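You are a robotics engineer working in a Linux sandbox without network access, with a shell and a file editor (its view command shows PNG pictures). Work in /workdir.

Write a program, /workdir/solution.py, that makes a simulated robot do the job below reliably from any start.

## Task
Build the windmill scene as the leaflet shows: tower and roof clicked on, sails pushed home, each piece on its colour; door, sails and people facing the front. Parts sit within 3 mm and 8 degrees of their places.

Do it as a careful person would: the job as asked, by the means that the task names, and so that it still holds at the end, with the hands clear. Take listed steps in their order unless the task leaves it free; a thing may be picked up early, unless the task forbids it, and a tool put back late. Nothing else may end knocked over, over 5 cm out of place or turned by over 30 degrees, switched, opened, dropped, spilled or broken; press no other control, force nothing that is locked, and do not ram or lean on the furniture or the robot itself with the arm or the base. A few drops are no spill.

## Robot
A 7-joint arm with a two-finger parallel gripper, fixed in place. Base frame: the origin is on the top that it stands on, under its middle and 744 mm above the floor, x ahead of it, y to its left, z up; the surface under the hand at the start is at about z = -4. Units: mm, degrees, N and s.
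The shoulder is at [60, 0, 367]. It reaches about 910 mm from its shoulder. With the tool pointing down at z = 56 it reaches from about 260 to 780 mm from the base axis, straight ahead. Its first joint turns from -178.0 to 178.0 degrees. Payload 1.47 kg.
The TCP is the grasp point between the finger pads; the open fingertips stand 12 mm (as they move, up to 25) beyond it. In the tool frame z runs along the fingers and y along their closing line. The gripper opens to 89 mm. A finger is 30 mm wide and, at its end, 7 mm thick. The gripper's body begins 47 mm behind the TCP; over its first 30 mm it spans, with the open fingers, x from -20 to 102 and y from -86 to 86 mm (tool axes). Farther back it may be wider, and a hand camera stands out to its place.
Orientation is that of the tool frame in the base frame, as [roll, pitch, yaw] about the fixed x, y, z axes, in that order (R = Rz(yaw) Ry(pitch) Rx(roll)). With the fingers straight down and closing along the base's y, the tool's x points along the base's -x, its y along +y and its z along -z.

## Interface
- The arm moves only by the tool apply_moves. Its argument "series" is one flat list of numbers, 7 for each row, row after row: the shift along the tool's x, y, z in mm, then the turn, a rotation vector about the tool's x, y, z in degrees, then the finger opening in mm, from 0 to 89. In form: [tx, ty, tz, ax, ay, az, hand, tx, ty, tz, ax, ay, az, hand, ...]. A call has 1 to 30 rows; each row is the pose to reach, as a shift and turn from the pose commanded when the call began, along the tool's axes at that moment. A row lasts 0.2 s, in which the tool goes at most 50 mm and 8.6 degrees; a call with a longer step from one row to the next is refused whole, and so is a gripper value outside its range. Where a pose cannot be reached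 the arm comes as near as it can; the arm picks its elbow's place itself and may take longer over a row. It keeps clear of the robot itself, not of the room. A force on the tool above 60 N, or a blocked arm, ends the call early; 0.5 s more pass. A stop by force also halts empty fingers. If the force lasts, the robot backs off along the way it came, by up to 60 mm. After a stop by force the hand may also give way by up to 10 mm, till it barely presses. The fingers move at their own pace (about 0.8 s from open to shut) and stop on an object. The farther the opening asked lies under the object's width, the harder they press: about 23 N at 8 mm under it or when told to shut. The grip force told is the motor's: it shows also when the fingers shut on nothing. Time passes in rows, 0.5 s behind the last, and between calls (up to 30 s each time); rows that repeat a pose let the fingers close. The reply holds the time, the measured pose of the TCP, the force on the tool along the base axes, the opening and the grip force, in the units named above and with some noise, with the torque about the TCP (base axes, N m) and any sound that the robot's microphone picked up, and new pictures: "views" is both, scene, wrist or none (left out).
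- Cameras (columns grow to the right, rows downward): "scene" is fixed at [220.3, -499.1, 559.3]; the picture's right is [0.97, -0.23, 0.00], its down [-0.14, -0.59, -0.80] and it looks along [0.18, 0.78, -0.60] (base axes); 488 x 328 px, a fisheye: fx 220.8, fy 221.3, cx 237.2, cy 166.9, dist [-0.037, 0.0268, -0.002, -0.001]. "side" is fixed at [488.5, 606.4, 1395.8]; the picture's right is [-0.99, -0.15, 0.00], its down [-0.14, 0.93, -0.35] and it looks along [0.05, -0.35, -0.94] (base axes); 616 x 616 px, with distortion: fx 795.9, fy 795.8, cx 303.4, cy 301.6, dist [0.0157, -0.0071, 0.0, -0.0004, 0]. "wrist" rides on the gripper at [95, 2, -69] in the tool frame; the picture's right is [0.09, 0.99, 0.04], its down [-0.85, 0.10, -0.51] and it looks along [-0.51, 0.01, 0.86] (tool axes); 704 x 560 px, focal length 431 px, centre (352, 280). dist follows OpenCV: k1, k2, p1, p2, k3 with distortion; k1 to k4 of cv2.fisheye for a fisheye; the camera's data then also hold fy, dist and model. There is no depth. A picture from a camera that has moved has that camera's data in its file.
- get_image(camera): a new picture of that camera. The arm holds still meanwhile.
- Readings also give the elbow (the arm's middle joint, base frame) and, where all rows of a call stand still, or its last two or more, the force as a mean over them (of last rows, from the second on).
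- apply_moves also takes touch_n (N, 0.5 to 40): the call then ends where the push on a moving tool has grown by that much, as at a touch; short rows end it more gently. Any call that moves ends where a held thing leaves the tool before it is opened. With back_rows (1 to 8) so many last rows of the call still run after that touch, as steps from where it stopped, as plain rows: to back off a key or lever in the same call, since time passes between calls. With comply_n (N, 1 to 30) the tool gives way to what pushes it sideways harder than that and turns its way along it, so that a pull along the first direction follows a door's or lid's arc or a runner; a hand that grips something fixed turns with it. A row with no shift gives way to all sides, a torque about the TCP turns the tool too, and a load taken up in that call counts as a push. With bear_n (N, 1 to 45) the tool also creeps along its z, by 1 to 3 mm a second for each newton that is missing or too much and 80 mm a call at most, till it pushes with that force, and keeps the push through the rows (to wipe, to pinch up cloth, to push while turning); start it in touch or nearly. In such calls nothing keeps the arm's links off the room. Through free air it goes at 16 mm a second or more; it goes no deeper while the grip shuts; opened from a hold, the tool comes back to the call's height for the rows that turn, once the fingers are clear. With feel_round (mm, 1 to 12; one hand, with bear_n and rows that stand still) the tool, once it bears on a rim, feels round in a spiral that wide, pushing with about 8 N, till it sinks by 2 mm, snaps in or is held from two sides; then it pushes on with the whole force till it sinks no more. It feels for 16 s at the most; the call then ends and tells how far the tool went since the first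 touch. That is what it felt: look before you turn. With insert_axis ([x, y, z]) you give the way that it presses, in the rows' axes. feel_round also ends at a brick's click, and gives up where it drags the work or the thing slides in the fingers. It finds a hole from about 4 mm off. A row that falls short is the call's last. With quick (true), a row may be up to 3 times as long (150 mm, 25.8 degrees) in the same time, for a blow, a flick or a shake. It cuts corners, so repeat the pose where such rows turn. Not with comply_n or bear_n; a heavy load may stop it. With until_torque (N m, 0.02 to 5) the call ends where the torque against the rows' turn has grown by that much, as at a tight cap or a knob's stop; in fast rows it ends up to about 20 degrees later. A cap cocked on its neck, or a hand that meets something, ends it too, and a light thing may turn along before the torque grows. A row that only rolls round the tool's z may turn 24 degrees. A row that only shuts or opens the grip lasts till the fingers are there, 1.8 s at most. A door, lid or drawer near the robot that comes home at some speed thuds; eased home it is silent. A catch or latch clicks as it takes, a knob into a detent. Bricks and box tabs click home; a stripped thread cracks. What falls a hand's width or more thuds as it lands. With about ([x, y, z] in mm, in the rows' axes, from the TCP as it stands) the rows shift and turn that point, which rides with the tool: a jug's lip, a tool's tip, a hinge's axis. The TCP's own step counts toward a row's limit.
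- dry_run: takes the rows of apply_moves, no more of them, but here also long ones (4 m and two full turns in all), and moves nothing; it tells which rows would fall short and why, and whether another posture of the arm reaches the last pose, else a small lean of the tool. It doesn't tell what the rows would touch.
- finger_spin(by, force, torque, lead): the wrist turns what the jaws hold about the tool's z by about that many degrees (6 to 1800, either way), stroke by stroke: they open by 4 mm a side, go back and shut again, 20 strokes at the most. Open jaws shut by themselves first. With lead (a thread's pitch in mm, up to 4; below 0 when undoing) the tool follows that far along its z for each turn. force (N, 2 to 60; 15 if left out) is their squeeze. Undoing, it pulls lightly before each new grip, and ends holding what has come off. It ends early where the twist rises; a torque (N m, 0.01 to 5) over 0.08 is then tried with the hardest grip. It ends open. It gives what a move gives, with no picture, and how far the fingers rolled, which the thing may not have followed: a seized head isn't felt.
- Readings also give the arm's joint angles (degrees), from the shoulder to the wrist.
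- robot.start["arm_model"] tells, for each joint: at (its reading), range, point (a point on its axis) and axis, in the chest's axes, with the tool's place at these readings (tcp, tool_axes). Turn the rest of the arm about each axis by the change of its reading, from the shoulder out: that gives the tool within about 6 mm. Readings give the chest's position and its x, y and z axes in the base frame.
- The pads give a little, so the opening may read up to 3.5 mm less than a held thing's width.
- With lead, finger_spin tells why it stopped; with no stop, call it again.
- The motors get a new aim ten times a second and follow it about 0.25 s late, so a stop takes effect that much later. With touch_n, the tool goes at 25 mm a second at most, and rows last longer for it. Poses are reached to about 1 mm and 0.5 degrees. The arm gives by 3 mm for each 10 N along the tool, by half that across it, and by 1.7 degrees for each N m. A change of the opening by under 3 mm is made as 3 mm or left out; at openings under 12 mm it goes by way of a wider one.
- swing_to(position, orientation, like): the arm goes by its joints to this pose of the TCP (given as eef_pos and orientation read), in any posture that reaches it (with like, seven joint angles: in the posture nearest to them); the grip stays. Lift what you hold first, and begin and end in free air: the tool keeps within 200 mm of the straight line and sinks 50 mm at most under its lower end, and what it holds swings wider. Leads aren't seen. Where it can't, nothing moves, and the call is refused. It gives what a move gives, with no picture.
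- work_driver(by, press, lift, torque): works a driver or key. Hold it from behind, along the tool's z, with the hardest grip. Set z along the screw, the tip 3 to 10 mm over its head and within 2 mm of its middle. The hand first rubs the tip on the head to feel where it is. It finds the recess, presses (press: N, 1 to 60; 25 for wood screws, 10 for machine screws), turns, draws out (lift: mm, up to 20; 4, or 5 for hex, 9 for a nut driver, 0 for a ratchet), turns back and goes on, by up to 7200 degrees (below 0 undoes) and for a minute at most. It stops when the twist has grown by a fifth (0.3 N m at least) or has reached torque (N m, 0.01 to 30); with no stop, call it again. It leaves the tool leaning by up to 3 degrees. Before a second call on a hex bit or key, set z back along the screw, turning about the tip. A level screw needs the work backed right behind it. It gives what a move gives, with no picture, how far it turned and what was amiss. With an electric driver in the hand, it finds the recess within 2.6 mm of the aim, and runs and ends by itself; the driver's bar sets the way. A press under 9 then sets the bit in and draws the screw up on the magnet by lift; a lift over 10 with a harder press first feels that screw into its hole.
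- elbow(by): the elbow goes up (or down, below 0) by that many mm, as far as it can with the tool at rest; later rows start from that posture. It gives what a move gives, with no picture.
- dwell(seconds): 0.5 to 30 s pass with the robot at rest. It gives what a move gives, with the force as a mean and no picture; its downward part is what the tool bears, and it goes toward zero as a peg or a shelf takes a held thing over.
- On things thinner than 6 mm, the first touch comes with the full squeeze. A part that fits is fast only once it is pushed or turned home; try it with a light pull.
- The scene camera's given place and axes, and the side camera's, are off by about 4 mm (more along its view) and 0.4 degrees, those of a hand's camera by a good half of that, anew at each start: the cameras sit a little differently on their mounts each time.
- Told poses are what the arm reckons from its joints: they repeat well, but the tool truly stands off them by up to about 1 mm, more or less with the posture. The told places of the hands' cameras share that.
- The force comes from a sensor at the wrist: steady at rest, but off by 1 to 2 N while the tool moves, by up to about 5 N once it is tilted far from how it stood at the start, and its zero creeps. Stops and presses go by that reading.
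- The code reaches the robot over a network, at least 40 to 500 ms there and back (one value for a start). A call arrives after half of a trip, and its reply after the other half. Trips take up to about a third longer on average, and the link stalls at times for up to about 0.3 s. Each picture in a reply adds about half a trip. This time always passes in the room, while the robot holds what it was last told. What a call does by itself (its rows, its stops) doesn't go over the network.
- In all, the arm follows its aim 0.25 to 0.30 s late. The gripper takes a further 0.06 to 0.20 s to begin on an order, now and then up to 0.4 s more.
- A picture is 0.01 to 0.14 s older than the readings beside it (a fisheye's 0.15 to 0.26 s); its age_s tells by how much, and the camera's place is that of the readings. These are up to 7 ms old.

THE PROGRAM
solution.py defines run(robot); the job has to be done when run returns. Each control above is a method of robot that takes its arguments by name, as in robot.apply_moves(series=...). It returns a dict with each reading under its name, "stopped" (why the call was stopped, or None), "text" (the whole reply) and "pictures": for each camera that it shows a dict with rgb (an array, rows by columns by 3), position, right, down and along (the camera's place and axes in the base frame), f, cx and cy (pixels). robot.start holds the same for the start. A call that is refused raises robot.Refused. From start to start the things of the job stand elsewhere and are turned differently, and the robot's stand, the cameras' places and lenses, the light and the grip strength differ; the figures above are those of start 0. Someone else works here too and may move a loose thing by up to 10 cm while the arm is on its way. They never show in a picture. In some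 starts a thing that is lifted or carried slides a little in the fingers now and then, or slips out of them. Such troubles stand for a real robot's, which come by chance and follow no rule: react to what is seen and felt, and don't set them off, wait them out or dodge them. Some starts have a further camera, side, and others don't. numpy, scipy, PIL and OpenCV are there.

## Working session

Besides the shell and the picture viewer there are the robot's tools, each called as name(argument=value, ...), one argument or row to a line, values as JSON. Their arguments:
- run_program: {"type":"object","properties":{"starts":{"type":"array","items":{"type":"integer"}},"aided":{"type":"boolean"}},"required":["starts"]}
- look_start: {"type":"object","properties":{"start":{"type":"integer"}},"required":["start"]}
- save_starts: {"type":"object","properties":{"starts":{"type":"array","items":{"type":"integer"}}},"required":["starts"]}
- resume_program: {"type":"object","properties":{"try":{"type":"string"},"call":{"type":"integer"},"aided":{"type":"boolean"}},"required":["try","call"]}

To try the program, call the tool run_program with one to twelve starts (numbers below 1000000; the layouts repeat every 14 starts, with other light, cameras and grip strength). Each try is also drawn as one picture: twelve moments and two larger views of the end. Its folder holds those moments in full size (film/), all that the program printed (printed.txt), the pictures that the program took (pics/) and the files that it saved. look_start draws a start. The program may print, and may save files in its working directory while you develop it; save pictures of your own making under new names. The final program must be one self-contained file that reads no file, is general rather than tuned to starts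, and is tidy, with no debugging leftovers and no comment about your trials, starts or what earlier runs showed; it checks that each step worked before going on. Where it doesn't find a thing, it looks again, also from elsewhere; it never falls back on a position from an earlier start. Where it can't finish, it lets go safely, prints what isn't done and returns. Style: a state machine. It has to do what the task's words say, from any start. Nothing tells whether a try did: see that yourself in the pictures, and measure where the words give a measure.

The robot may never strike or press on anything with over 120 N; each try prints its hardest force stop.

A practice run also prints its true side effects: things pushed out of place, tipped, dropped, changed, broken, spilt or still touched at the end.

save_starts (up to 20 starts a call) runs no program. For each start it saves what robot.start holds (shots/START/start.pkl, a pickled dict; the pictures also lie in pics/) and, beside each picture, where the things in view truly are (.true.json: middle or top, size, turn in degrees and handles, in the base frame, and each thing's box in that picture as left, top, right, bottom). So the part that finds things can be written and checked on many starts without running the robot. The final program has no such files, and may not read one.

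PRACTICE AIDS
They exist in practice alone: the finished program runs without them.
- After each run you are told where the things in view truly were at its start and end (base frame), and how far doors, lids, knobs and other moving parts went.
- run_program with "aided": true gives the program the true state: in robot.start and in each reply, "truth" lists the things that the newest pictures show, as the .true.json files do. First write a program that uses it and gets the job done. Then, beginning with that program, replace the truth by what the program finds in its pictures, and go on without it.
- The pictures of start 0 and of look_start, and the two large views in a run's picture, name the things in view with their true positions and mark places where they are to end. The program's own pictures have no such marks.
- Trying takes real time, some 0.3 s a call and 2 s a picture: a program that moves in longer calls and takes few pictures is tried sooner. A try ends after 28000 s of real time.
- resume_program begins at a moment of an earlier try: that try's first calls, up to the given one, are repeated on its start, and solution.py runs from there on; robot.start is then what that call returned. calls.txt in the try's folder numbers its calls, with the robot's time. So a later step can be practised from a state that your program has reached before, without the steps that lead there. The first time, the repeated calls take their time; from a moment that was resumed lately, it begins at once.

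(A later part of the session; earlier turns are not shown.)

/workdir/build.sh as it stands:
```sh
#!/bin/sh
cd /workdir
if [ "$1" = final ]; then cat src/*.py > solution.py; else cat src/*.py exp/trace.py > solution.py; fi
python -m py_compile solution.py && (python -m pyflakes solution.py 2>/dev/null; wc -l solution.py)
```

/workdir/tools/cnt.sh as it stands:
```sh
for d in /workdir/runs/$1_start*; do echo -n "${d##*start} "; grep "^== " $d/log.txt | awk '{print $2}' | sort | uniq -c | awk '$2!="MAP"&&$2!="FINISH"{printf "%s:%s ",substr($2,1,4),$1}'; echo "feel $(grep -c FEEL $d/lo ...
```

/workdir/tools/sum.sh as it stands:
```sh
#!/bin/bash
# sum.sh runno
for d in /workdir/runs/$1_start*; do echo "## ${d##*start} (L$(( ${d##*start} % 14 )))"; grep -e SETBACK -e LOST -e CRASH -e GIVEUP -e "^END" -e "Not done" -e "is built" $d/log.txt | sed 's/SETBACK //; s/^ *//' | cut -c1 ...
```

run_program(
  starts=[100,101,102,103,104,105,106,107],
)

```text
start 100: the program ran to its end; ended at 912 s after 599 calls; force stops 0; side effects: none; picture: runs/024_start100/film.png
truly, at the start (base frame, mm): plaster hill middle [549.0, -268.0, 5.0], turned 93.0 degrees; sail cross middle [732.0, -418.0, 35.0], turned -107.0 degrees; clay cypress middle [180.0, -331.0, 46.0], turned 178.0 degrees; clay cypress middle [105.0, -252.0, 46.0], turned -139.0 degrees; brown shepherd figure middle [122.0, -336.0, 27.0], turned 43.0 degrees; red drummer figure middle [-12.0, -493.0, 27.0], turned 27.0 degrees; clay well middle [127.0, -407.0, 8.0], turned -1.0 degrees; clay sack middle [394.0, -107.0, 15.0], turned 28.0 degrees; white miller figure middle [-4.0, -348.0, 27.0], turned 78.0 degrees; purple lavender seller figure middle [358.0, -320.0, 27.0], turned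 98.0 degrees; blue water carrier figure middle [48.0, -292.0, 27.0], turned 103.0 degrees; mill tower middle [732.0, -254.0, 20.0], turned 83.0 degrees; mill roof middle [724.0, -66.0, 26.0], turned -118.0 degrees; sail holder middle [711.0, -381.0, 15.0], turned 170.0 degrees
truly, at the end (base frame, mm): plaster hill middle [549.0, -268.0, 5.0], turned 93.0 degrees; sail cross middle [544.0, -325.0, 134.0], turned -85.0 degrees; clay cypress middle [509.0, -400.0, 62.0], turned 41.0 degrees; clay cypress middle [496.0, -141.0, 62.0], turned -36.0 degrees; brown shepherd figure middle [503.0, -254.0, 43.0], turned 94.0 degrees; red drummer figure middle [500.0, -196.0, 43.0], turned 94.0 degrees; clay well middle [546.0, -163.0, 24.0], turned 2.0 degrees; clay sack middle [602.0, -395.0, 31.0], turned 133.0 degrees; white miller figure middle [597.0, -248.0, 43.0], turned 95.0 degrees; purple lavender seller figure middle [594.0, -192.0, 43.0], turned 93.0 degrees; blue water carrier figure middle [592.0, -136.0, 43.0], turned 93.0 degrees; mill tower middle [519.0, -327.0, 64.0], turned 93.0 degrees; mill roof middle [519.0, -327.0, 144.0], turned 96.0 degrees
seat: the part slipped from the fingers
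The scene is built.

start 101: the program ran to its end; ended at 875 s after 554 calls; force stops 0; side effects: none; picture: runs/024_start101/film.png
truly, at the start (base frame, mm): plaster hill middle [564.0, 73.0, 4.0], turned -143.0 degrees; sail cross middle [803.0, 280.0, 24.0], turned 105.0 degrees; clay cypress middle [377.0, -133.0, 51.0], turned -142.0 degrees; clay cypress middle [510.0, -290.0, 51.0], turned -100.0 degrees; brown shepherd figure middle [299.0, -256.0, 29.0], turned 165.0 degrees; red drummer figure middle [362.0, -259.0, 29.0], turned -161.0 degrees; clay well middle [425.0, -123.0, 7.0], turned -56.0 degrees; clay sack middle [509.0, -133.0, 16.0], turned -34.0 degrees; white miller figure middle [312.0, 46.0, 29.0], turned -95.0 degrees; purple lavender seller figure middle [258.0, -168.0, 29.0], turned -92.0 degrees; blue water carrier figure middle [212.0, -6.0, 29.0], turned 57.0 degrees; mill tower middle [500.0, 270.0, 21.0], turned 16.0 degrees; mill roof middle [677.0, 380.0, 28.0], turned 82.0 degrees
truly, at the end (base frame, mm): plaster hill middle [565.0, 74.0, 4.0], turned -144.0 degrees; sail cross middle [624.0, 105.0, 150.0], turned -114.0 degrees; clay cypress middle [479.0, -56.0, 69.0], turned 174.0 degrees; clay cypress middle [714.0, 119.0, 69.0], turned -3.0 degrees; brown shepherd figure middle [581.0, 21.0, 47.0], turned -144.0 degrees; red drummer figure middle [529.0, -16.0, 47.0], turned -144.0 degrees; clay well middle [468.0, 6.0, 25.0], turned 136.0 degrees; clay sack middle [652.0, 203.0, 34.0], turned -129.0 degrees; white miller figure middle [517.0, 107.0, 47.0], turned -143.0 degrees; purple lavender seller figure middle [466.0, 69.0, 47.0], turned -144.0 degrees; blue water carrier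 figure middle [415.0, 32.0, 47.0], turned -143.0 degrees; mill tower middle [640.0, 83.0, 70.0], turned -143.0 degrees; mill roof middle [640.0, 83.0, 161.0], turned -143.0 degrees
The scene is built.

start 102: the program ran to its end; ended at 947 s after 618 calls; force stops 0; side effects: none; picture: runs/024_start102/film.png
truly, at the start (base frame, mm): plaster hill middle [454.0, 29.0, 3.0], turned -130.0 degrees; sail cross middle [694.0, 244.0, 38.0], turned -152.0 degrees; clay cypress middle [215.0, -56.0, 51.0], turned -169.0 degrees; clay cypress middle [330.0, -245.0, 51.0], turned -113.0 degrees; brown shepherd figure middle [323.0, -189.0, 29.0], turned 114.0 degrees; red drummer figure middle [213.0, -208.0, 29.0], turned 40.0 degrees; clay well middle [230.0, -253.0, 7.0], turned -91.0 degrees; clay sack middle [190.0, -351.0, 15.0], turned -109.0 degrees; white miller figure middle [407.0, -208.0, 29.0], turned -160.0 degrees; purple lavender seller figure middle [289.0, -273.0, 29.0], turned 145.0 degrees; blue water carrier figure middle [327.0, 149.0, 29.0], turned 67.0 degrees; mill tower middle [382.0, 242.0, 21.0], turned -71.0 degrees; mill roof middle [593.0, 456.0, 28.0], turned -139.0 degrees; leaflet middle [635.0, -142.0, 120.0], turned -129.0 degrees
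truly, at the end (base frame, mm): plaster hill middle [456.0, 29.0, 3.0], turned -130.0 degrees; sail cross middle [507.0, 73.0, 152.0], turned 52.0 degrees; clay cypress middle [593.0, 109.0, 69.0], turned -136.0 degrees; clay cypress middle [403.0, -120.0, 69.0], turned -12.0 degrees; brown shepherd figure middle [303.0, -237.0, 3.0], turned -51.0 degrees; red drummer figure middle [442.0, -69.0, 48.0], turned -131.0 degrees; clay well middle [378.0, -62.0, 25.0], turned -103.0 degrees; clay sack middle [510.0, 178.0, 34.0], turned 44.0 degrees; white miller figure middle [401.0, 49.0, 48.0], turned -132.0 degrees; purple lavender seller figure middle [360.0, 0.0, 48.0], turned -130.0 degrees; blue water carrier figure middle [319.0, -49.0, 48.0], turned -131.0 degrees; mill tower middle [528.0, 57.0, 71.0], turned -130.0 degrees; mill roof middle [528.0, 57.0, 164.0], turned -129.0 degrees
pick: the part slipped from the fingers
pick: there is no room to grip the shepherd
pick: there is no room to grip the shepherd
pick: there is no room to grip the shepherd
pick: there is no room to grip the shepherd
pick: there is no room to grip the shepherd
pick: there is no room to grip the shepherd
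Not done: shepherd.

start 103: the program ran to its end; ended at 1015 s after 693 calls; force stops 0; side effects: none; picture: runs/024_start103/film.png
truly, at the start (base frame, mm): plaster hill middle [502.0, 255.0, 6.0], turned 133.0 degrees; sail cross middle [805.0, 324.0, 36.0], turned -85.0 degrees; clay cypress middle [396.0, -94.0, 47.0], turned -152.0 degrees; clay cypress middle [271.0, 54.0, 47.0], turned -159.0 degrees; brown shepherd figure middle [460.0, 69.0, 29.0], turned 58.0 degrees; red drummer figure middle [227.0, -211.0, 29.0], turned -115.0 degrees; clay well middle [246.0, -28.0, 9.0], turned 166.0 degrees; clay sack middle [391.0, -160.0, 17.0], turned 1.0 degrees; white miller figure middle [331.0, -59.0, 29.0], turned -68.0 degrees; purple lavender seller figure middle [554.0, -1.0, 29.0], turned 130.0 degrees; blue water carrier figure middle [368.0, 133.0, 29.0], turned 175.0 degrees; mill tower middle [603.0, 404.0, 21.0], turned -162.0 degrees; mill roof middle [699.0, 537.0, 27.0], turned -90.0 degrees; leaflet middle [676.0, -93.0, 130.0], turned -136.0 degrees; sail holder middle [805.0, 324.0, 17.0], turned -109.0 degrees
truly, at the end (base frame, mm): plaster hill middle [502.0, 251.0, 6.0], turned 132.0 degrees; sail cross middle [534.0, 202.0, 134.0], turned -38.0 degrees; clay cypress middle [553.0, 125.0, 63.0], turned -136.0 degrees; clay cypress middle [382.0, 315.0, 63.0], turned -152.0 degrees; brown shepherd figure middle [458.0, 233.0, 45.0], turned 131.0 degrees; red drummer figure middle [420.0, 275.0, 45.0], turned 130.0 degrees; clay well middle [433.0, 329.0, 25.0], turned -171.0 degrees; clay sack middle [621.0, 186.0, 32.0], turned 100.0 degrees; white miller figure middle [324.0, 29.0, 10.0],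 turned -107.0 degrees; purple lavender seller figure middle [489.0, 338.0, 45.0], turned 131.0 degrees; blue water carrier figure middle [452.0, 378.0, 45.0], turned 131.0 degrees; mill tower middle [516.0, 186.0, 65.0], turned 131.0 degrees; mill roof middle [516.0, 186.0, 145.0], turned 132.0 degrees; leaflet middle [676.0, -93.0, 130.0], turned -136.0 degrees
seat: the part slipped from the fingers
park: there is no clear way for the arm
park: there is no clear way for the arm
park: there is no clear way for the arm
park: there is no clear way for the arm
park: there is no clear way for the arm
park: there is no clear way for the arm
park: there is no clear way for the arm
park: there is no clear way for the arm
park: there is no clear way for the arm
park: there is no clear way for the arm
park: there is no clear way for the arm
park: there is no clear way for the arm
park: there is no clear way for the arm
park: there is no clear way for the arm
park: there is no clear way for the arm
park: there is no clear way for the arm
park: there is no clear way for the arm
park: there is no clear way for the arm
park: there is no clear way for the arm
park: there is no clear way for the arm
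park: there is no clear way for the arm
park: there is no clear way for the arm
park: there is no clear way for the arm
park: there is no clear way for the arm
park: there is no clear way for the arm
park: there is no clear way for the arm
park: there is no clear way for the arm
park: there is no clear way for the arm
park: there is no clear way for the arm
park: there is no clear way for the arm
park: there is no clear way for the arm
park: there is no clear way for the arm
park: there is no clear way for the arm
park: there is no clear way for the arm
park: there is no clear way for the arm
park: there is no clear way for the arm
park: there is no clear way for the arm
park: there is no clear way for the arm
park: there is no clear way for the arm
park: there is no clear way for the arm
Not done: miller.

start 104: the program ran to its end; ended at 818 s after 538 calls; force stops 0; side effects: none; picture: runs/024_start104/film.png
truly, at the start (base frame, mm): plaster hill middle [210.0, 363.0, 9.0], turned 173.0 degrees; sail cross middle [511.0, 649.0, 42.0], turned 157.0 degrees; clay cypress middle [444.0, -18.0, 54.0], turned -70.0 degrees; clay cypress middle [441.0, 77.0, 54.0], turned -100.0 degrees; brown shepherd figure middle [364.0, 46.0, 34.0], turned -21.0 degrees; red drummer figure middle [420.0, 135.0, 34.0], turned -164.0 degrees; clay well middle [468.0, 293.0, 12.0], turned 142.0 degrees; clay sack middle [190.0, 20.0, 20.0], turned 109.0 degrees; white miller figure middle [304.0, 170.0, 34.0], turned -107.0 degrees; purple lavender seller figure middle [267.0, -104.0, 34.0], turned 85.0 degrees; blue water carrier figure middle [441.0, 231.0, 34.0], turned 17.0 degrees; mill tower middle [150.0, 581.0, 25.0], turned 130.0 degrees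; mill roof middle [350.0, 649.0, 32.0], turned -45.0 degrees; leaflet middle [613.0, 328.0, 127.0], turned -94.0 degrees
truly, at the end (base frame, mm): plaster hill middle [210.0, 364.0, 9.0], turned 173.0 degrees; sail cross middle [272.0, 346.0, 150.0], turned 171.0 degrees; clay cypress middle [343.0, 295.0, 72.0], turned -126.0 degrees; clay cypress middle [63.0, 331.0, 72.0], turned 21.0 degrees; brown shepherd figure middle [185.0, 317.0, 51.0], turned 173.0 degrees; red drummer figure middle [125.0, 324.0, 51.0], turned 173.0 degrees; clay well middle [97.0, 380.0, 30.0], turned 136.0 degrees; clay sack middle [356.0, 396.0, 38.0], turned 125.0 degrees; white miller figure middle [199.0, 418.0, 51.0], turned 172.0 degrees; purple lavender seller figure middle [138.0, 427.0, 51.0], turned 172.0 degrees; blue water carrier figure middle [76.0, 434.0, 51.0], turned 172.0 degrees; mill tower middle [268.0, 320.0, 73.0], turned 172.0 degrees; mill roof middle [268.0, 320.0, 161.0], turned 170.0 degrees
The scene is built.

start 105: the program ran to its end; ended at 969 s after 609 calls; force stops 0; side effects: none; picture: runs/024_start105/film.png
truly, at the start (base frame, mm): plaster hill middle [187.0, 452.0, 6.0], turned -2.0 degrees; sail cross middle [404.0, 659.0, 40.0], turned 68.0 degrees; clay cypress middle [202.0, 277.0, 53.0], turned -107.0 degrees; clay cypress middle [438.0, 20.0, 53.0], turned -117.0 degrees; brown shepherd figure middle [231.0, 49.0, 32.0], turned 175.0 degrees; red drummer figure middle [342.0, 57.0, 32.0], turned 6.0 degrees; clay well middle [368.0, 270.0, 9.0], turned -53.0 degrees; clay sack middle [251.0, -55.0, 18.0], turned 152.0 degrees; white miller figure middle [435.0, 256.0, 32.0], turned 170.0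 degrees; purple lavender seller figure middle [344.0, 217.0, 32.0], turned -110.0 degrees; blue water carrier figure middle [110.0, 253.0, 32.0], turned -106.0 degrees; mill tower middle [217.0, 717.0, 23.0], turned 179.0 degrees; mill roof middle [191.0, 609.0, 30.0], turned -26.0 degrees; leaflet middle [584.0, 312.0, 135.0], turned -94.0 degrees
truly, at the end (base frame, mm): plaster hill middle [187.0, 452.0, 6.0], turned -2.0 degrees; sail cross middle [120.0, 465.0, 155.0], turned 142.0 degrees; clay cypress middle [40.0, 511.0, 72.0], turned -44.0 degrees; clay cypress middle [339.0, 501.0, 72.0], turned -91.0 degrees; brown shepherd figure middle [208.0, 503.0, 50.0], turned -2.0 degrees; red drummer figure middle [273.0, 502.0, 50.0], turned -2.0 degrees; clay well middle [309.0, 447.0, 27.0], turned 115.0 degrees; clay sack middle [37.0, 403.0, 36.0], turned 117.0 degrees; white miller figure middle [206.0, 396.0, 50.0], turned -1.0 degrees; purple lavender seller figure middle [271.0, 394.0, 50.0], turned -4.0 degrees; blue water carrier figure middle [334.0, 391.0, 50.0], turned 0.0 degrees; mill tower middle [121.0, 492.0, 73.0], turned -2.0 degrees; mill roof middle [121.0, 492.0, 167.0], turned -3.0 degrees
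The scene is built.

start 106: the program ran to its end; ended at 854 s after 545 calls; force stops 0; side effects: none; picture: runs/024_start106/film.png
truly, at the start (base frame, mm): plaster hill middle [373.0, 332.0, 6.0], turned -92.0 degrees; sail cross middle [515.0, 602.0, 24.0], turned -179.0 degrees; clay cypress middle [266.0, 62.0, 48.0], turned -113.0 degrees; clay cypress middle [209.0, 156.0, 48.0], turned -123.0 degrees; brown shepherd figure middle [355.0, -32.0, 29.0], turned 176.0 degrees; red drummer figure middle [402.0, -120.0, 29.0], turned 78.0 degrees; clay well middle [282.0, -135.0, 9.0], turned 113.0 degrees; clay sack middle [414.0, 19.0, 17.0], turned -80.0 degrees; white miller figure middle [428.0, 102.0, 29.0], turned 28.0 degrees; purple lavender seller figure middle [294.0, -73.0, 29.0], turned -132.0 degrees; blue water carrier figure middle [359.0, 91.0, 29.0], turned -132.0 degrees; mill tower middle [330.0, 614.0, 21.0], turned -7.0 degrees; mill roof middle [201.0, 314.0, 28.0], turned 5.0 degrees; sail holder middle [452.0, 574.0, 17.0], turned -128.0 degrees; leaflet middle [607.0, 255.0, 124.0], turned -93.0 degrees
truly, at the end (base frame, mm): plaster hill middle [373.0, 332.0, 6.0], turned -92.0 degrees; sail cross middle [384.0, 392.0, 139.0], turned 120.0 degrees; clay cypress middle [425.0, 464.0, 65.0], turned -41.0 degrees; clay cypress middle [417.0, 198.0, 65.0], turned -94.0 degrees; brown shepherd figure middle [419.0, 313.0, 46.0], turned -92.0 degrees; red drummer figure middle [417.0, 255.0, 46.0], turned -92.0 degrees; clay well middle [367.0, 224.0, 25.0], turned -50.0 degrees; clay sack middle [328.0, 467.0, 33.0], turned 106.0 degrees; white miller figure middle [322.0, 317.0, 46.0], turned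 -92.0 degrees; purple lavender seller figure middle [321.0, 259.0, 46.0], turned -92.0 degrees; blue water carrier figure middle [319.0, 201.0, 46.0], turned -93.0 degrees; mill tower middle [408.0, 391.0, 66.0], turned -92.0 degrees; mill roof middle [408.0, 391.0, 150.0], turned -93.0 degrees
The scene is built.

start 107: the program ran to its end; ended at 1181 s after 705 calls; force stops 0; side effects: none; picture: runs/024_start107/film.png
truly, at the start (base frame, mm): plaster hill middle [486.0, 142.0, 4.0], turned -129.0 degrees; sail cross middle [708.0, 319.0, 36.0], turned -131.0 degrees; clay cypress middle [364.0, -151.0, 48.0], turned -115.0 degrees; clay cypress middle [434.0, -291.0, 48.0], turned -123.0 degrees; brown shepherd figure middle [478.0, -103.0, 28.0], turned -54.0 degrees; red drummer figure middle [299.0, 276.0, 28.0], turned -119.0 degrees; clay well middle [210.0, 119.0, 7.0], turned 48.0 degrees; clay sack middle [336.0, 138.0, 15.0], turned 158.0 degrees; white miller figure middle [418.0, 329.0, 28.0], turned 94.0 degrees; purple lavender seller figure middle [293.0, -44.0, 28.0], turned -81.0 degrees; blue water carrier figure middle [320.0, 214.0, 28.0], turned 130.0 degrees; mill tower middle [452.0, 429.0, 20.0], turned 175.0 degrees; mill roof middle [589.0, 353.0, 27.0], turned -34.0 degrees; leaflet middle [714.0, 3.0, 115.0], turned -130.0 degrees
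truly, at the end (base frame, mm): plaster hill middle [487.0, 142.0, 4.0], turned -129.0 degrees; sail cross middle [534.0, 185.0, 144.0], turned 51.0 degrees; clay cypress middle [615.0, 219.0, 66.0], turned -122.0 degrees; clay cypress middle [439.0, 1.0, 66.0], turned -131.0 degrees; brown shepherd figure middle [513.0, 97.0, 45.0], turned -129.0 degrees; red drummer figure middle [476.0, 49.0, 45.0], turned -130.0 degrees; clay well middle [414.0, 55.0, 24.0], turned 146.0 degrees; clay sack middle [536.0, 282.0, 32.0], turned -86.0 degrees; white miller figure middle [435.0, 161.0, 45.0], turned -130.0 degrees; purple lavender seller figure middle [397.0, 114.0, 45.0], turned -127.0 degrees; blue water carrier figure middle [359.0, 66.0, 45.0], turned -129.0 degrees; mill tower middle [554.0, 168.0, 67.0], turned -130.0 degrees; mill roof middle [554.0, 168.0, 155.0], turned -129.0 degrees
pick: the fingers did not close on the roof
inspect: the roof is no longer where it was
pick: the part slipped from the fingers
pick: the part slipped from the fingers
The scene is built.
```

View /workdir/runs/024_start102/film.png

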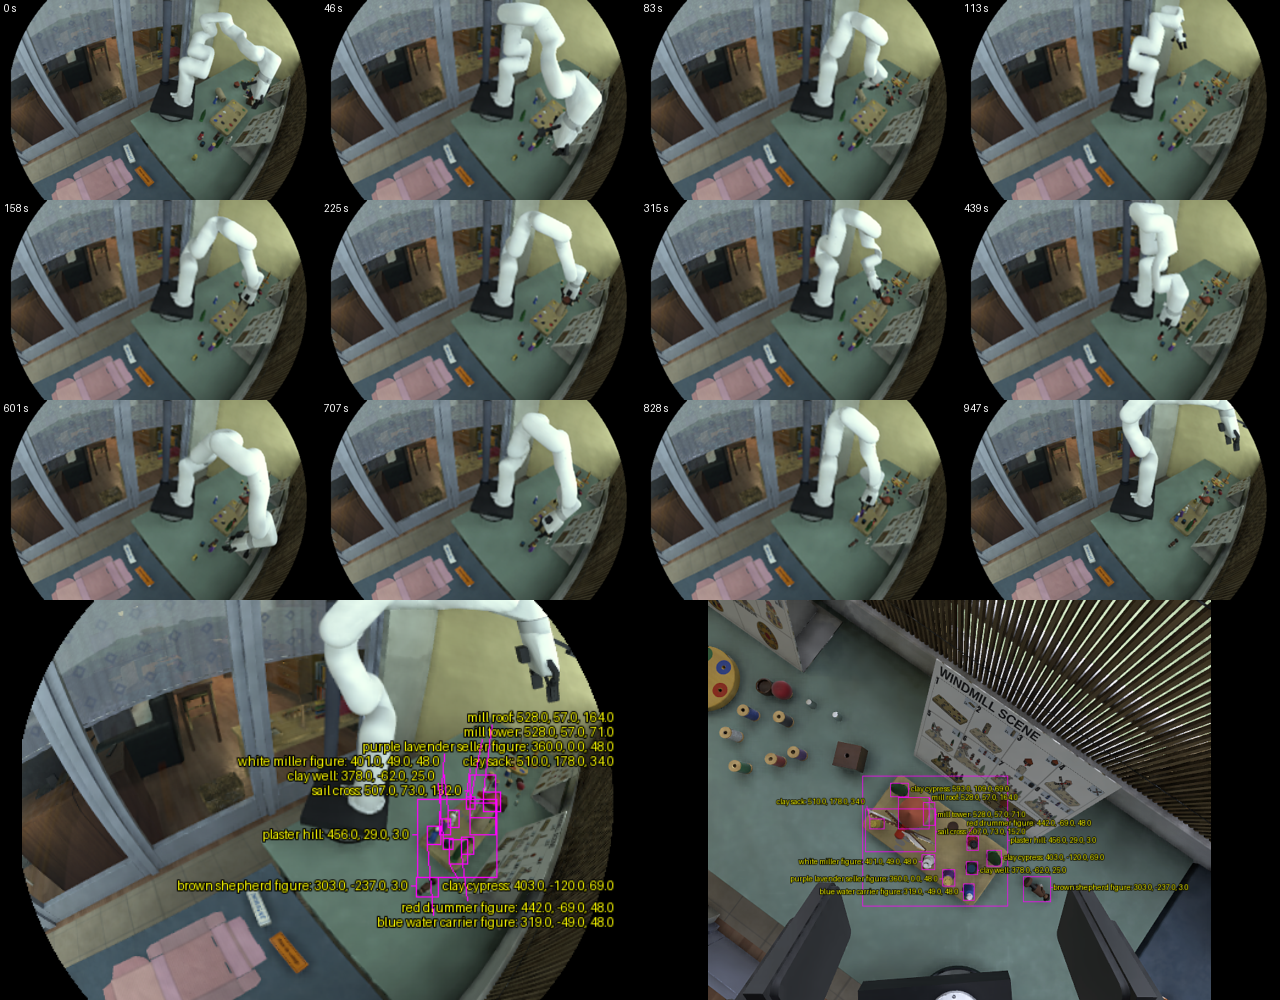

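View /workdir/runs/024_start103/film.png

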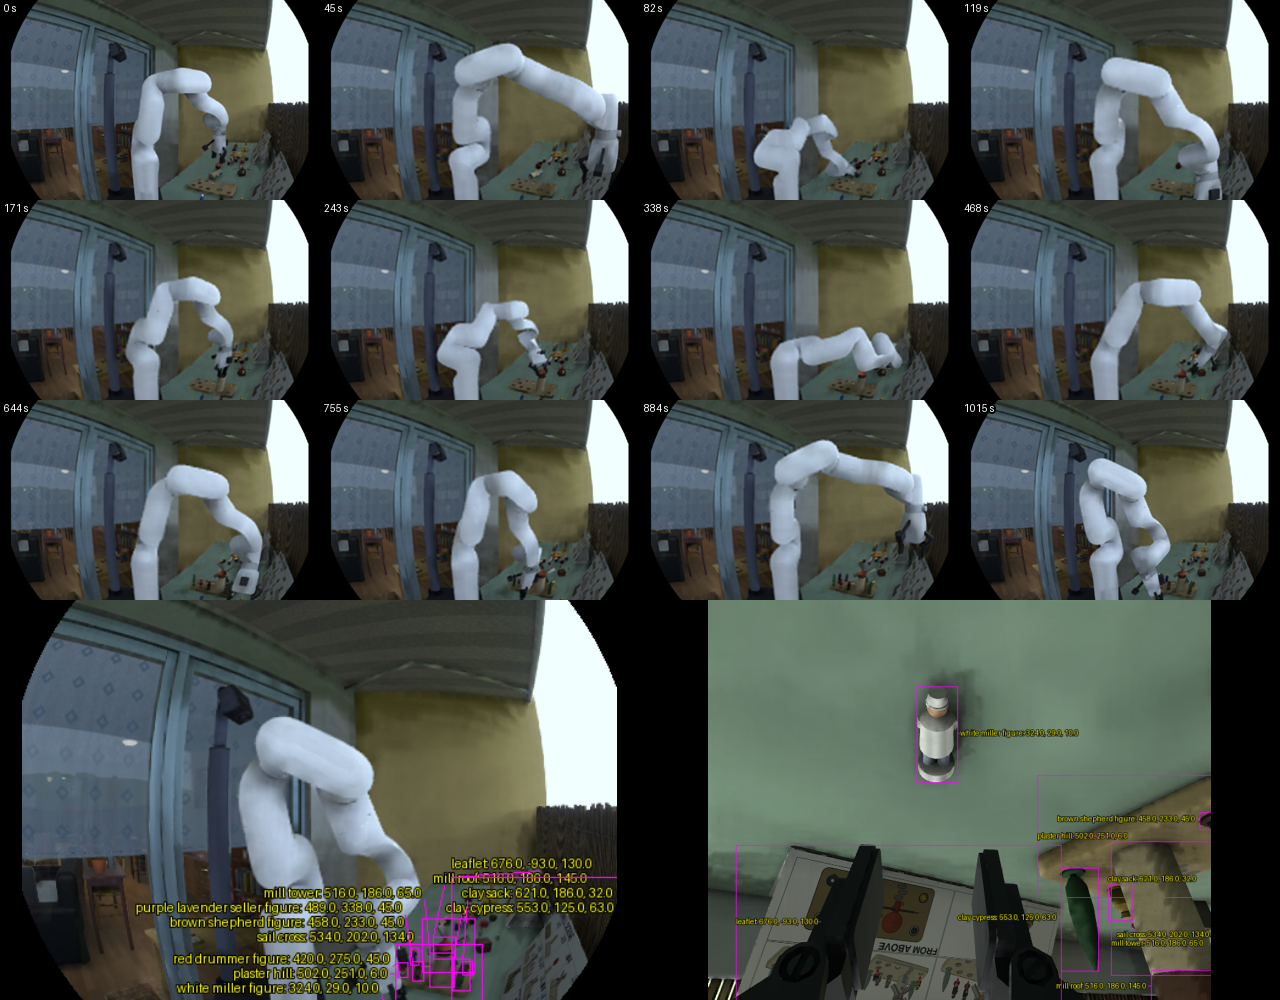

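```bash
cd /workdir && ls runs/024_start103 runs/024_start103/pics | head -12; tail -60 runs/024_start103/calls.txt | grep -v dwell | cut -c1-200; ./build.sh
```

```text
runs/024_start103:
calls.txt
film
film.png
pics
printed.txt
solution.py

runs/024_start103/pics:
000_scene.json
000_scene.png
000_side.json
634 952.0 s get_image
636 954.0 s get_image
638 956.0 s get_image
640 958.0 s get_image
642 960.0 s get_image
644 962.0 s get_image
646 964.0 s get_image
648 965.9 s get_image
650 967.9 s get_image
652 969.9 s get_image
654 971.9 s get_image
656 973.9 s get_image
658 975.8 s get_image
660 977.8 s get_image
662 979.8 s get_image
664 981.8 s get_image
666 983.7 s get_image
668 985.7 s get_image
670 987.7 s get_image
672 989.6 s get_image
674 991.6 s get_image
676 993.6 s get_image
678 995.6 s get_image
680 997.6 s get_image
682 999.6 s get_image
684 1001.6 s get_image
686 1003.5 s get_image
688 1005.6 s get_image
690 1007.5 s get_image
691 1012.6 s apply_moves
692 1014.0 s apply_moves
693 1015.4 s apply_moves
2139 solution.py
```

run_program(
  starts=[102,103,107,108,109,110],
  aided=true,
)

```text
start 102: the program ran to its end; ended at 1021 s after 658 calls; force stops 0; side effects: none; picture: runs/025_start102/film.png
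truly, at the start (base frame, mm): plaster hill middle [454.0, 29.0, 3.0], turned -130.0 degrees; sail cross middle [694.0, 244.0, 38.0], turned -152.0 degrees; clay cypress middle [215.0, -56.0, 51.0], turned -169.0 degrees; clay cypress middle [330.0, -245.0, 51.0], turned -113.0 degrees; brown shepherd figure middle [323.0, -189.0, 29.0], turned 114.0 degrees; red drummer figure middle [213.0, -208.0, 29.0], turned 40.0 degrees; clay well middle [230.0, -253.0, 7.0], turned -91.0 degrees; clay sack middle [190.0, -351.0, 15.0], turned -109.0 degrees; white miller figure middle [407.0, -208.0, 29.0], turned -160.0 degrees; purple lavender seller figure middle [289.0, -273.0, 29.0], turned 145.0 degrees; blue water carrier figure middle [327.0, 149.0, 29.0], turned 67.0 degrees; mill tower middle [382.0, 242.0, 21.0], turned -71.0 degrees; mill roof middle [593.0, 456.0, 28.0], turned -139.0 degrees; leaflet middle [635.0, -142.0, 120.0], turned -129.0 degrees
truly, at the end (base frame, mm): plaster hill middle [455.0, 29.0, 3.0], turned -130.0 degrees; sail cross middle [505.0, 75.0, 152.0], turned 50.0 degrees; clay cypress middle [592.0, 109.0, 69.0], turned -132.0 degrees; clay cypress middle [402.0, -119.0, 69.0], turned -44.0 degrees; brown shepherd figure middle [482.0, -20.0, 48.0], turned -130.0 degrees; red drummer figure middle [441.0, -69.0, 48.0], turned -134.0 degrees; clay well middle [377.0, -63.0, 25.0], turned 148.0 degrees; clay sack middle [508.0, 178.0, 34.0], turned 47.0 degrees; white miller figure middle [400.0, 50.0, 48.0], turned -131.0 degrees; purple lavender seller figure middle [358.0, 0.0, 48.0], turned -130.0 degrees; blue water carrier figure middle [317.0, -49.0, 48.0], turned -130.0 degrees; mill tower middle [527.0, 57.0, 71.0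], turned -130.0 degrees; mill roof middle [527.0, 57.0, 164.0], turned -130.0 degrees

start 103: the program ran to its end; ended at 1300 s after 794 calls; force stops 0; side effects: none; picture: runs/025_start103/film.png
truly, at the start (base frame, mm): plaster hill middle [502.0, 255.0, 6.0], turned 133.0 degrees; sail cross middle [805.0, 324.0, 36.0], turned -85.0 degrees; clay cypress middle [396.0, -94.0, 47.0], turned -152.0 degrees; clay cypress middle [271.0, 54.0, 47.0], turned -159.0 degrees; brown shepherd figure middle [460.0, 69.0, 29.0], turned 58.0 degrees; red drummer figure middle [227.0, -211.0, 29.0], turned -115.0 degrees; clay well middle [246.0, -28.0, 9.0], turned 166.0 degrees; clay sack middle [391.0, -160.0, 17.0], turned 1.0 degrees; white miller figure middle [331.0, -59.0, 29.0], turned -68.0 degrees; purple lavender seller figure middle [554.0, -1.0, 29.0], turned 130.0 degrees; blue water carrier figure middle [368.0, 133.0, 29.0], turned 175.0 degrees; mill tower middle [603.0, 404.0, 21.0], turned -162.0 degrees; mill roof middle [699.0, 537.0, 27.0], turned -90.0 degrees; leaflet middle [676.0, -93.0, 130.0], turned -136.0 degrees; sail holder middle [805.0, 324.0, 17.0], turned -109.0 degrees
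truly, at the end (base frame, mm): plaster hill middle [492.0, 256.0, 6.0], turned 131.0 degrees; sail cross middle [525.0, 209.0, 134.0], turned -1.0 degrees; clay cypress middle [372.0, 322.0, 63.0], turned -57.0 degrees; clay cypress middle [543.0, 129.0, 63.0], turned 57.0 degrees; brown shepherd figure middle [448.0, 239.0, 45.0], turned 131.0 degrees; red drummer figure middle [410.0, 281.0, 45.0], turned 132.0 degrees; clay well middle [426.0, 335.0, 25.0], turned 66.0 degrees; clay sack middle [611.0, 190.0, 32.0], turned 90.0 degrees; white miller figure middle [518.0, 300.0, 45.0], turned 131.0 degrees; purple lavender seller figure middle [481.0, 343.0, 45.0], turned 129.0 degrees; blue water carrier figure middle [445.0, 384.0, 45.0], turned 130.0 degrees; mill tower middle [506.0, 191.0, 65.0], turned 131.0 degrees; mill roof middle [506.0, 191.0, 145.0], turned 132.0 degrees

start 107: the program ran to its end; ended at 1268 s after 697 calls; force stops 0; side effects: none; picture: runs/025_start107/film.png
truly, at the start (base frame, mm): plaster hill middle [486.0, 142.0, 4.0], turned -129.0 degrees; sail cross middle [708.0, 319.0, 36.0], turned -131.0 degrees; clay cypress middle [364.0, -151.0, 48.0], turned -115.0 degrees; clay cypress middle [434.0, -291.0, 48.0], turned -123.0 degrees; brown shepherd figure middle [478.0, -103.0, 28.0], turned -54.0 degrees; red drummer figure middle [299.0, 276.0, 28.0], turned -119.0 degrees; clay well middle [210.0, 119.0, 7.0], turned 48.0 degrees; clay sack middle [336.0, 138.0, 15.0], turned 158.0 degrees; white miller figure middle [418.0, 329.0, 28.0], turned 94.0 degrees; purple lavender seller figure middle [293.0, -44.0, 28.0], turned -81.0 degrees; blue water carrier figure middle [320.0,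 214.0, 28.0], turned 130.0 degrees; mill tower middle [452.0, 429.0, 20.0], turned 175.0 degrees; mill roof middle [589.0, 353.0, 27.0], turned -34.0 degrees; leaflet middle [714.0, 3.0, 115.0], turned -130.0 degrees
truly, at the end (base frame, mm): plaster hill middle [488.0, 143.0, 4.0], turned -128.0 degrees; sail cross middle [708.0, 319.0, 36.0], turned -131.0 degrees; clay cypress middle [615.0, 222.0, 66.0], turned 1.0 degrees; clay cypress middle [441.0, 2.0, 66.0], turned -141.0 degrees; brown shepherd figure middle [515.0, 99.0, 45.0], turned -130.0 degrees; red drummer figure middle [477.0, 50.0, 45.0], turned -129.0 degrees; clay well middle [417.0, 55.0, 24.0], turned -168.0 degrees; clay sack middle [536.0, 284.0, 32.0], turned -157.0 degrees; white miller figure middle [437.0, 161.0, 45.0], turned -128.0 degrees; purple lavender seller figure middle [399.0, 113.0, 45.0], turned -126.0 degrees; blue water carrier figure middle [360.0, 66.0, 45.0], turned -128.0 degrees; mill tower middle [555.0, 170.0, 67.0], turned -128.0 degrees; mill roof middle [757.0, 639.0, 22.0], turned -1.0 degrees

start 108: the program ran to its end; ended at 1149 s after 591 calls; force stops 0; side effects: none; picture: runs/025_start108/film.png
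truly, at the start (base frame, mm): plaster hill middle [507.0, 115.0, 5.0], turned -134.0 degrees; sail cross middle [707.0, 325.0, 38.0], turned -35.0 degrees; clay cypress middle [367.0, -129.0, 50.0], turned -148.0 degrees; clay cypress middle [197.0, -151.0, 50.0], turned -115.0 degrees; brown shepherd figure middle [289.0, -24.0, 30.0], turned -92.0 degrees; red drummer figure middle [321.0, -99.0, 30.0], turned 88.0 degrees; clay well middle [255.0, 69.0, 8.0], turned 79.0 degrees; clay sack middle [507.0, -231.0, 16.0], turned 46.0 degrees; white miller figure middle [213.0, -51.0, 30.0], turned -58.0 degrees; purple lavender seller figure middle [340.0, -173.0, 30.0], turned -90.0 degrees; blue water carrier figure middle [430.0, -172.0, 30.0], turned 147.0 degrees; mill tower middle [461.0, 297.0, 21.0], turned -161.0 degrees; mill roof middle [553.0, 440.0, 28.0], turned -113.0 degrees; leaflet middle [674.0, -26.0, 122.0], turned -133.0 degrees
truly, at the end (base frame, mm): plaster hill middle [513.0, 114.0, 5.0], turned -136.0 degrees; sail cross middle [565.0, 151.0, 146.0], turned -112.0 degrees; clay cypress middle [448.0, -22.0, 67.0], turned -158.0 degrees; clay cypress middle [650.0, 176.0, 67.0], turned -31.0 degrees; brown shepherd figure middle [534.0, 65.0, 47.0], turned -136.0 degrees; red drummer figure middle [490.0, 22.0, 47.0], turned -136.0 degrees; clay well middle [429.0, 34.0, 26.0], turned 158.0 degrees; clay sack middle [579.0, 249.0, 34.0], turned -63.0 degrees; white miller figure middle [462.0, 139.0, 47.0], turned -136.0 degrees; purple lavender seller figure middle [418.0, 95.0, 47.0], turned -136.0 degrees; blue water carrier figure middle [375.0, 52.0, 47.0], turned -135.0 degrees; mill tower middle [583.0, 132.0, 69.0], turned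 -136.0 degrees; mill roof middle [583.0, 132.0, 157.0], turned -136.0 degrees

start 109: the program ran to its end; ended at 1162 s after 743 calls; force stops 0; side effects: none; picture: runs/025_start109/film.png
truly, at the start (base frame, mm): plaster hill middle [198.0, 460.0, 12.0], turned 15.0 degrees; sail cross middle [401.0, 737.0, 32.0], turned -8.0 degrees; clay cypress middle [143.0, 315.0, 58.0], turned -117.0 degrees; clay cypress middle [447.0, 39.0, 58.0], turned -57.0 degrees; brown shepherd figure middle [417.0, 198.0, 37.0], turned 112.0 degrees; red drummer figure middle [377.0, 263.0, 37.0], turned 46.0 degrees; clay well middle [330.0, 158.0, 15.0], turned 120.0 degrees; clay sack middle [280.0, 187.0, 23.0], turned -120.0 degrees; white miller figure middle [160.0, 100.0, 37.0], turned -69.0 degrees; purple lavender seller figure middle [350.0, 308.0, 37.0], turned 23.0 degrees; blue water carrier figure middle [409.0, 318.0, 37.0], turned -135.0 degrees; mill tower middle [192.0, 632.0, 28.0], turned -166.0 degrees; mill roof middle [117.0, 764.0, 35.0], turned 63.0 degrees; leaflet middle [559.0, 391.0, 133.0], turned -87.0 degrees
truly, at the end (base frame, mm): plaster hill middle [198.0, 460.0, 12.0], turned 15.0 degrees; sail cross middle [134.0, 453.0, 155.0], turned -162.0 degrees; clay cypress middle [324.0, 548.0, 75.0], turned -130.0 degrees; clay cypress middle [47.0, 471.0, 75.0], turned 78.0 degrees; brown shepherd figure middle [204.0, 513.0, 55.0], turned 16.0 degrees; red drummer figure middle [264.0, 530.0, 55.0], turned 16.0 degrees; clay well middle [311.0, 488.0, 33.0], turned 25.0 degrees; clay sack middle [74.0, 372.0, 41.0], turned -176.0 degrees; white miller figure middle [230.0, 412.0, 55.0], turned 17.0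 degrees; purple lavender seller figure middle [291.0, 429.0, 55.0], turned 14.0 degrees; blue water carrier figure middle [352.0, 446.0, 55.0], turned 16.0 degrees; mill tower middle [127.0, 478.0, 77.0], turned 15.0 degrees; mill roof middle [127.0, 478.0, 166.0], turned 18.0 degrees

start 110: the program ran to its end; ended at 1080 s after 657 calls; force stops 0; side effects: none; picture: runs/025_start110/film.png
truly, at the start (base frame, mm): plaster hill middle [359.0, 396.0, 4.0], turned -95.0 degrees; sail cross middle [432.0, 713.0, 35.0], turned -29.0 degrees; clay cypress middle [419.0, 52.0, 47.0], turned -73.0 degrees; clay cypress middle [435.0, 97.0, 47.0], turned -85.0 degrees; brown shepherd figure middle [553.0, 96.0, 27.0], turned -178.0 degrees; red drummer figure middle [294.0, 53.0, 27.0], turned -157.0 degrees; clay well middle [377.0, -21.0, 7.0], turned -29.0 degrees; clay sack middle [359.0, 139.0, 15.0], turned -128.0 degrees; white miller figure middle [257.0, 24.0, 27.0], turned -127.0 degrees; purple lavender seller figure middle [406.0, 191.0, 27.0], turned -159.0 degrees; blue water carrier figure middle [470.0, 362.0, 27.0], turned 96.0 degrees; mill tower middle [179.0, 386.0, 19.0], turned 27.0 degrees; mill roof middle [194.0, 497.0, 26.0], turned -38.0 degrees; leaflet middle [619.0, 391.0, 132.0], turned -95.0 degrees
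truly, at the end (base frame, mm): plaster hill middle [359.0, 397.0, 4.0], turned -95.0 degrees; sail cross middle [374.0, 456.0, 138.0], turned 86.0 degrees; clay cypress middle [396.0, 258.0, 63.0], turned -113.0 degrees; clay cypress middle [421.0, 527.0, 63.0], turned -149.0 degrees; brown shepherd figure middle [405.0, 374.0, 44.0], turned -95.0 degrees; red drummer figure middle [400.0, 316.0, 44.0], turned -95.0 degrees; clay well middle [348.0, 287.0, 23.0], turned 127.0 degrees; clay sack middle [324.0, 536.0, 31.0], turned 91.0 degrees; white miller figure middle [308.0, 384.0, 44.0], turned -95.0 degrees; purple lavender seller figure middle [302.0, 325.0, 44.0], turned -95.0 degrees; blue water carrier figure middle [296.0, 267.0, 44.0], turned -95.0 degrees; mill tower middle [399.0, 454.0, 65.0], turned -95.0 degrees; mill roof middle [399.0, 454.0, 149.0], turned -94.0 degrees
```

```bash
cd /workdir && bash tools/cnt.sh 025; bash tools/sum.sh 025 | grep -v '^$' | paste - - | cut -c1-520; echo; for f in runs/0{18,19,20,21,22,23,25}*/log.txt; do awk -v f=$f '/^== /{h=$2" "$3} /grip cost/{g=$0} /SETBACK.*slipped/{sub(/\[.*/,"",g); print substr(f,6,13),h,g}' $f; done
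```

```text
102 CHEC:19 INSP:15 PARK:2 PICK:15 PRES:2 RECO:1 REVI:2 SEAR:1 SEAT:12 TRIM:4 feel 0 noroute 0 refused 0
103 CHEC:16 INSP:16 PARK:3 PICK:16 PRES:2 RECO:3 REVI:2 SEAR:3 SEAT:14 TRIM:1 feel 9 noroute 0 refused 0
107 CHEC:11 INSP:20 PARK:2 PICK:19 PRES:1 RECO:8 REVI:3 SEAR:3 SEAT:11 feel 8 noroute 0 refused 0
108 CHEC:15 INSP:13 PARK:1 PICK:14 PRES:2 REVI:1 SEAT:13 feel 1 noroute 0 refused 1
109 CHEC:15 INSP:17 PARK:4 PICK:18 PRES:2 RECO:1 REVI:1 SEAR:1 SEAT:13 feel 4 noroute 2 refused 0
110 CHEC:18 INSP:14 PARK:1 PICK:13 PRES:2 RECO:3 REVI:2 SEAR:3 SEAT:12 TRIM:1 feel 0 noroute 0 refused 1
## 102 (L4)	LOST well watch|pick: the part slipped from the fingers|LOST shepherd recover|The scene is built.|END calls [658, 153] t 806 cpu 79|
## 103 (L5)	LOST hill confirm_host|seat: the hill is no longer where it was|pick: the part slipped from the fingers|LOST left cypress recover|LOST hill seat|seat: the well does not go in|The scene is built.|END calls [794, 192] t 1175 cpu 69|
## 107 (L9)	pick: the part slipped from the fingers|LOST roof recover|6 pick: there is no room to grip the roof|LOST hill seat|seat: the well does not go in|LOST well inspect|Not done: roof, sails.|END calls [697, 183] t 1066 cpu 75|
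## 108 (L10)	The scene is built.|END calls [590, 121] t 893 cpu 64|
## 109 (L11)	pick: the part slipped from the fingers|LOST miller recover|The scene is built.|END calls [743, 160] t 938 cpu 81|
## 110 (L12)	LOST roof watch|inspect: the roof is no longer where it was|LOST miller check|check: the miller is not in its place|LOST miller check|check: the miller is not in its place|The scene is built.|END calls [656, 167] t 814 cpu 65|

018_start55/l PARK tower    grip cost 6.2 pitch 45 aside -0 h 38 spin 60 
019_start60/l PICK tower    grip cost 5.3 pitch 45 aside -9 h 38 spin 45 
020_start69/l SEAT left    grip cost 4.9 pitch 8 aside 2 h 36 spin -90 
020_start69/l RECOVER left    grip cost 4.9 pitch 8 aside 2 h 36 spin -90 
020_start69/l PARK left    grip cost 4.9 pitch 8 aside 2 h 36 spin -90 
020_start69/l PARK left    grip cost 4.9 pitch 8 aside 2 h 36 spin -90 
020_start69/l PARK left    grip cost 4.9 pitch 8 aside 2 h 36 spin -90 
020_start69/l PARK left    grip cost 4.9 pitch 8 aside 2 h 36 spin -90 
020_start69/l PARK left    grip cost 4.9 pitch 8 aside 2 h 36 spin -90 
020_start69/l PARK left    grip cost 4.9 pitch 8 aside 2 h 36 spin -90 
020_start69/l PARK left    grip cost 4.9 pitch 8 aside 2 h 36 spin -90 
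020_start69/l PARK left    grip cost 4.9 pitch 8 aside 2 h 36 spin -90 
020_start69/l PARK left    grip cost 4.9 pitch 8 aside 2 h 36 spin -90 
020_start71/l PICK roof    grip cost 0.8 pitch 8 aside 2 h 11 spin 0 
020_start71/l PICK drummer    grip cost 3.0 pitch 17 aside 4 h 27 spin 135 
025_start102/ PICK shepherd    grip cost 3.4 pitch 8 aside 2 h 27 spin 45 
025_start103/ PICK left    grip cost 1.6 pitch 30 aside 8 h 22 spin 30 
025_start107/ PICK roof    grip cost 1.0 pitch -0 aside -0 h 11 spin 120 
025_start109/ PICK miller    grip cost 4.8 pitch 30 aside -9 h 27 spin 75 
```

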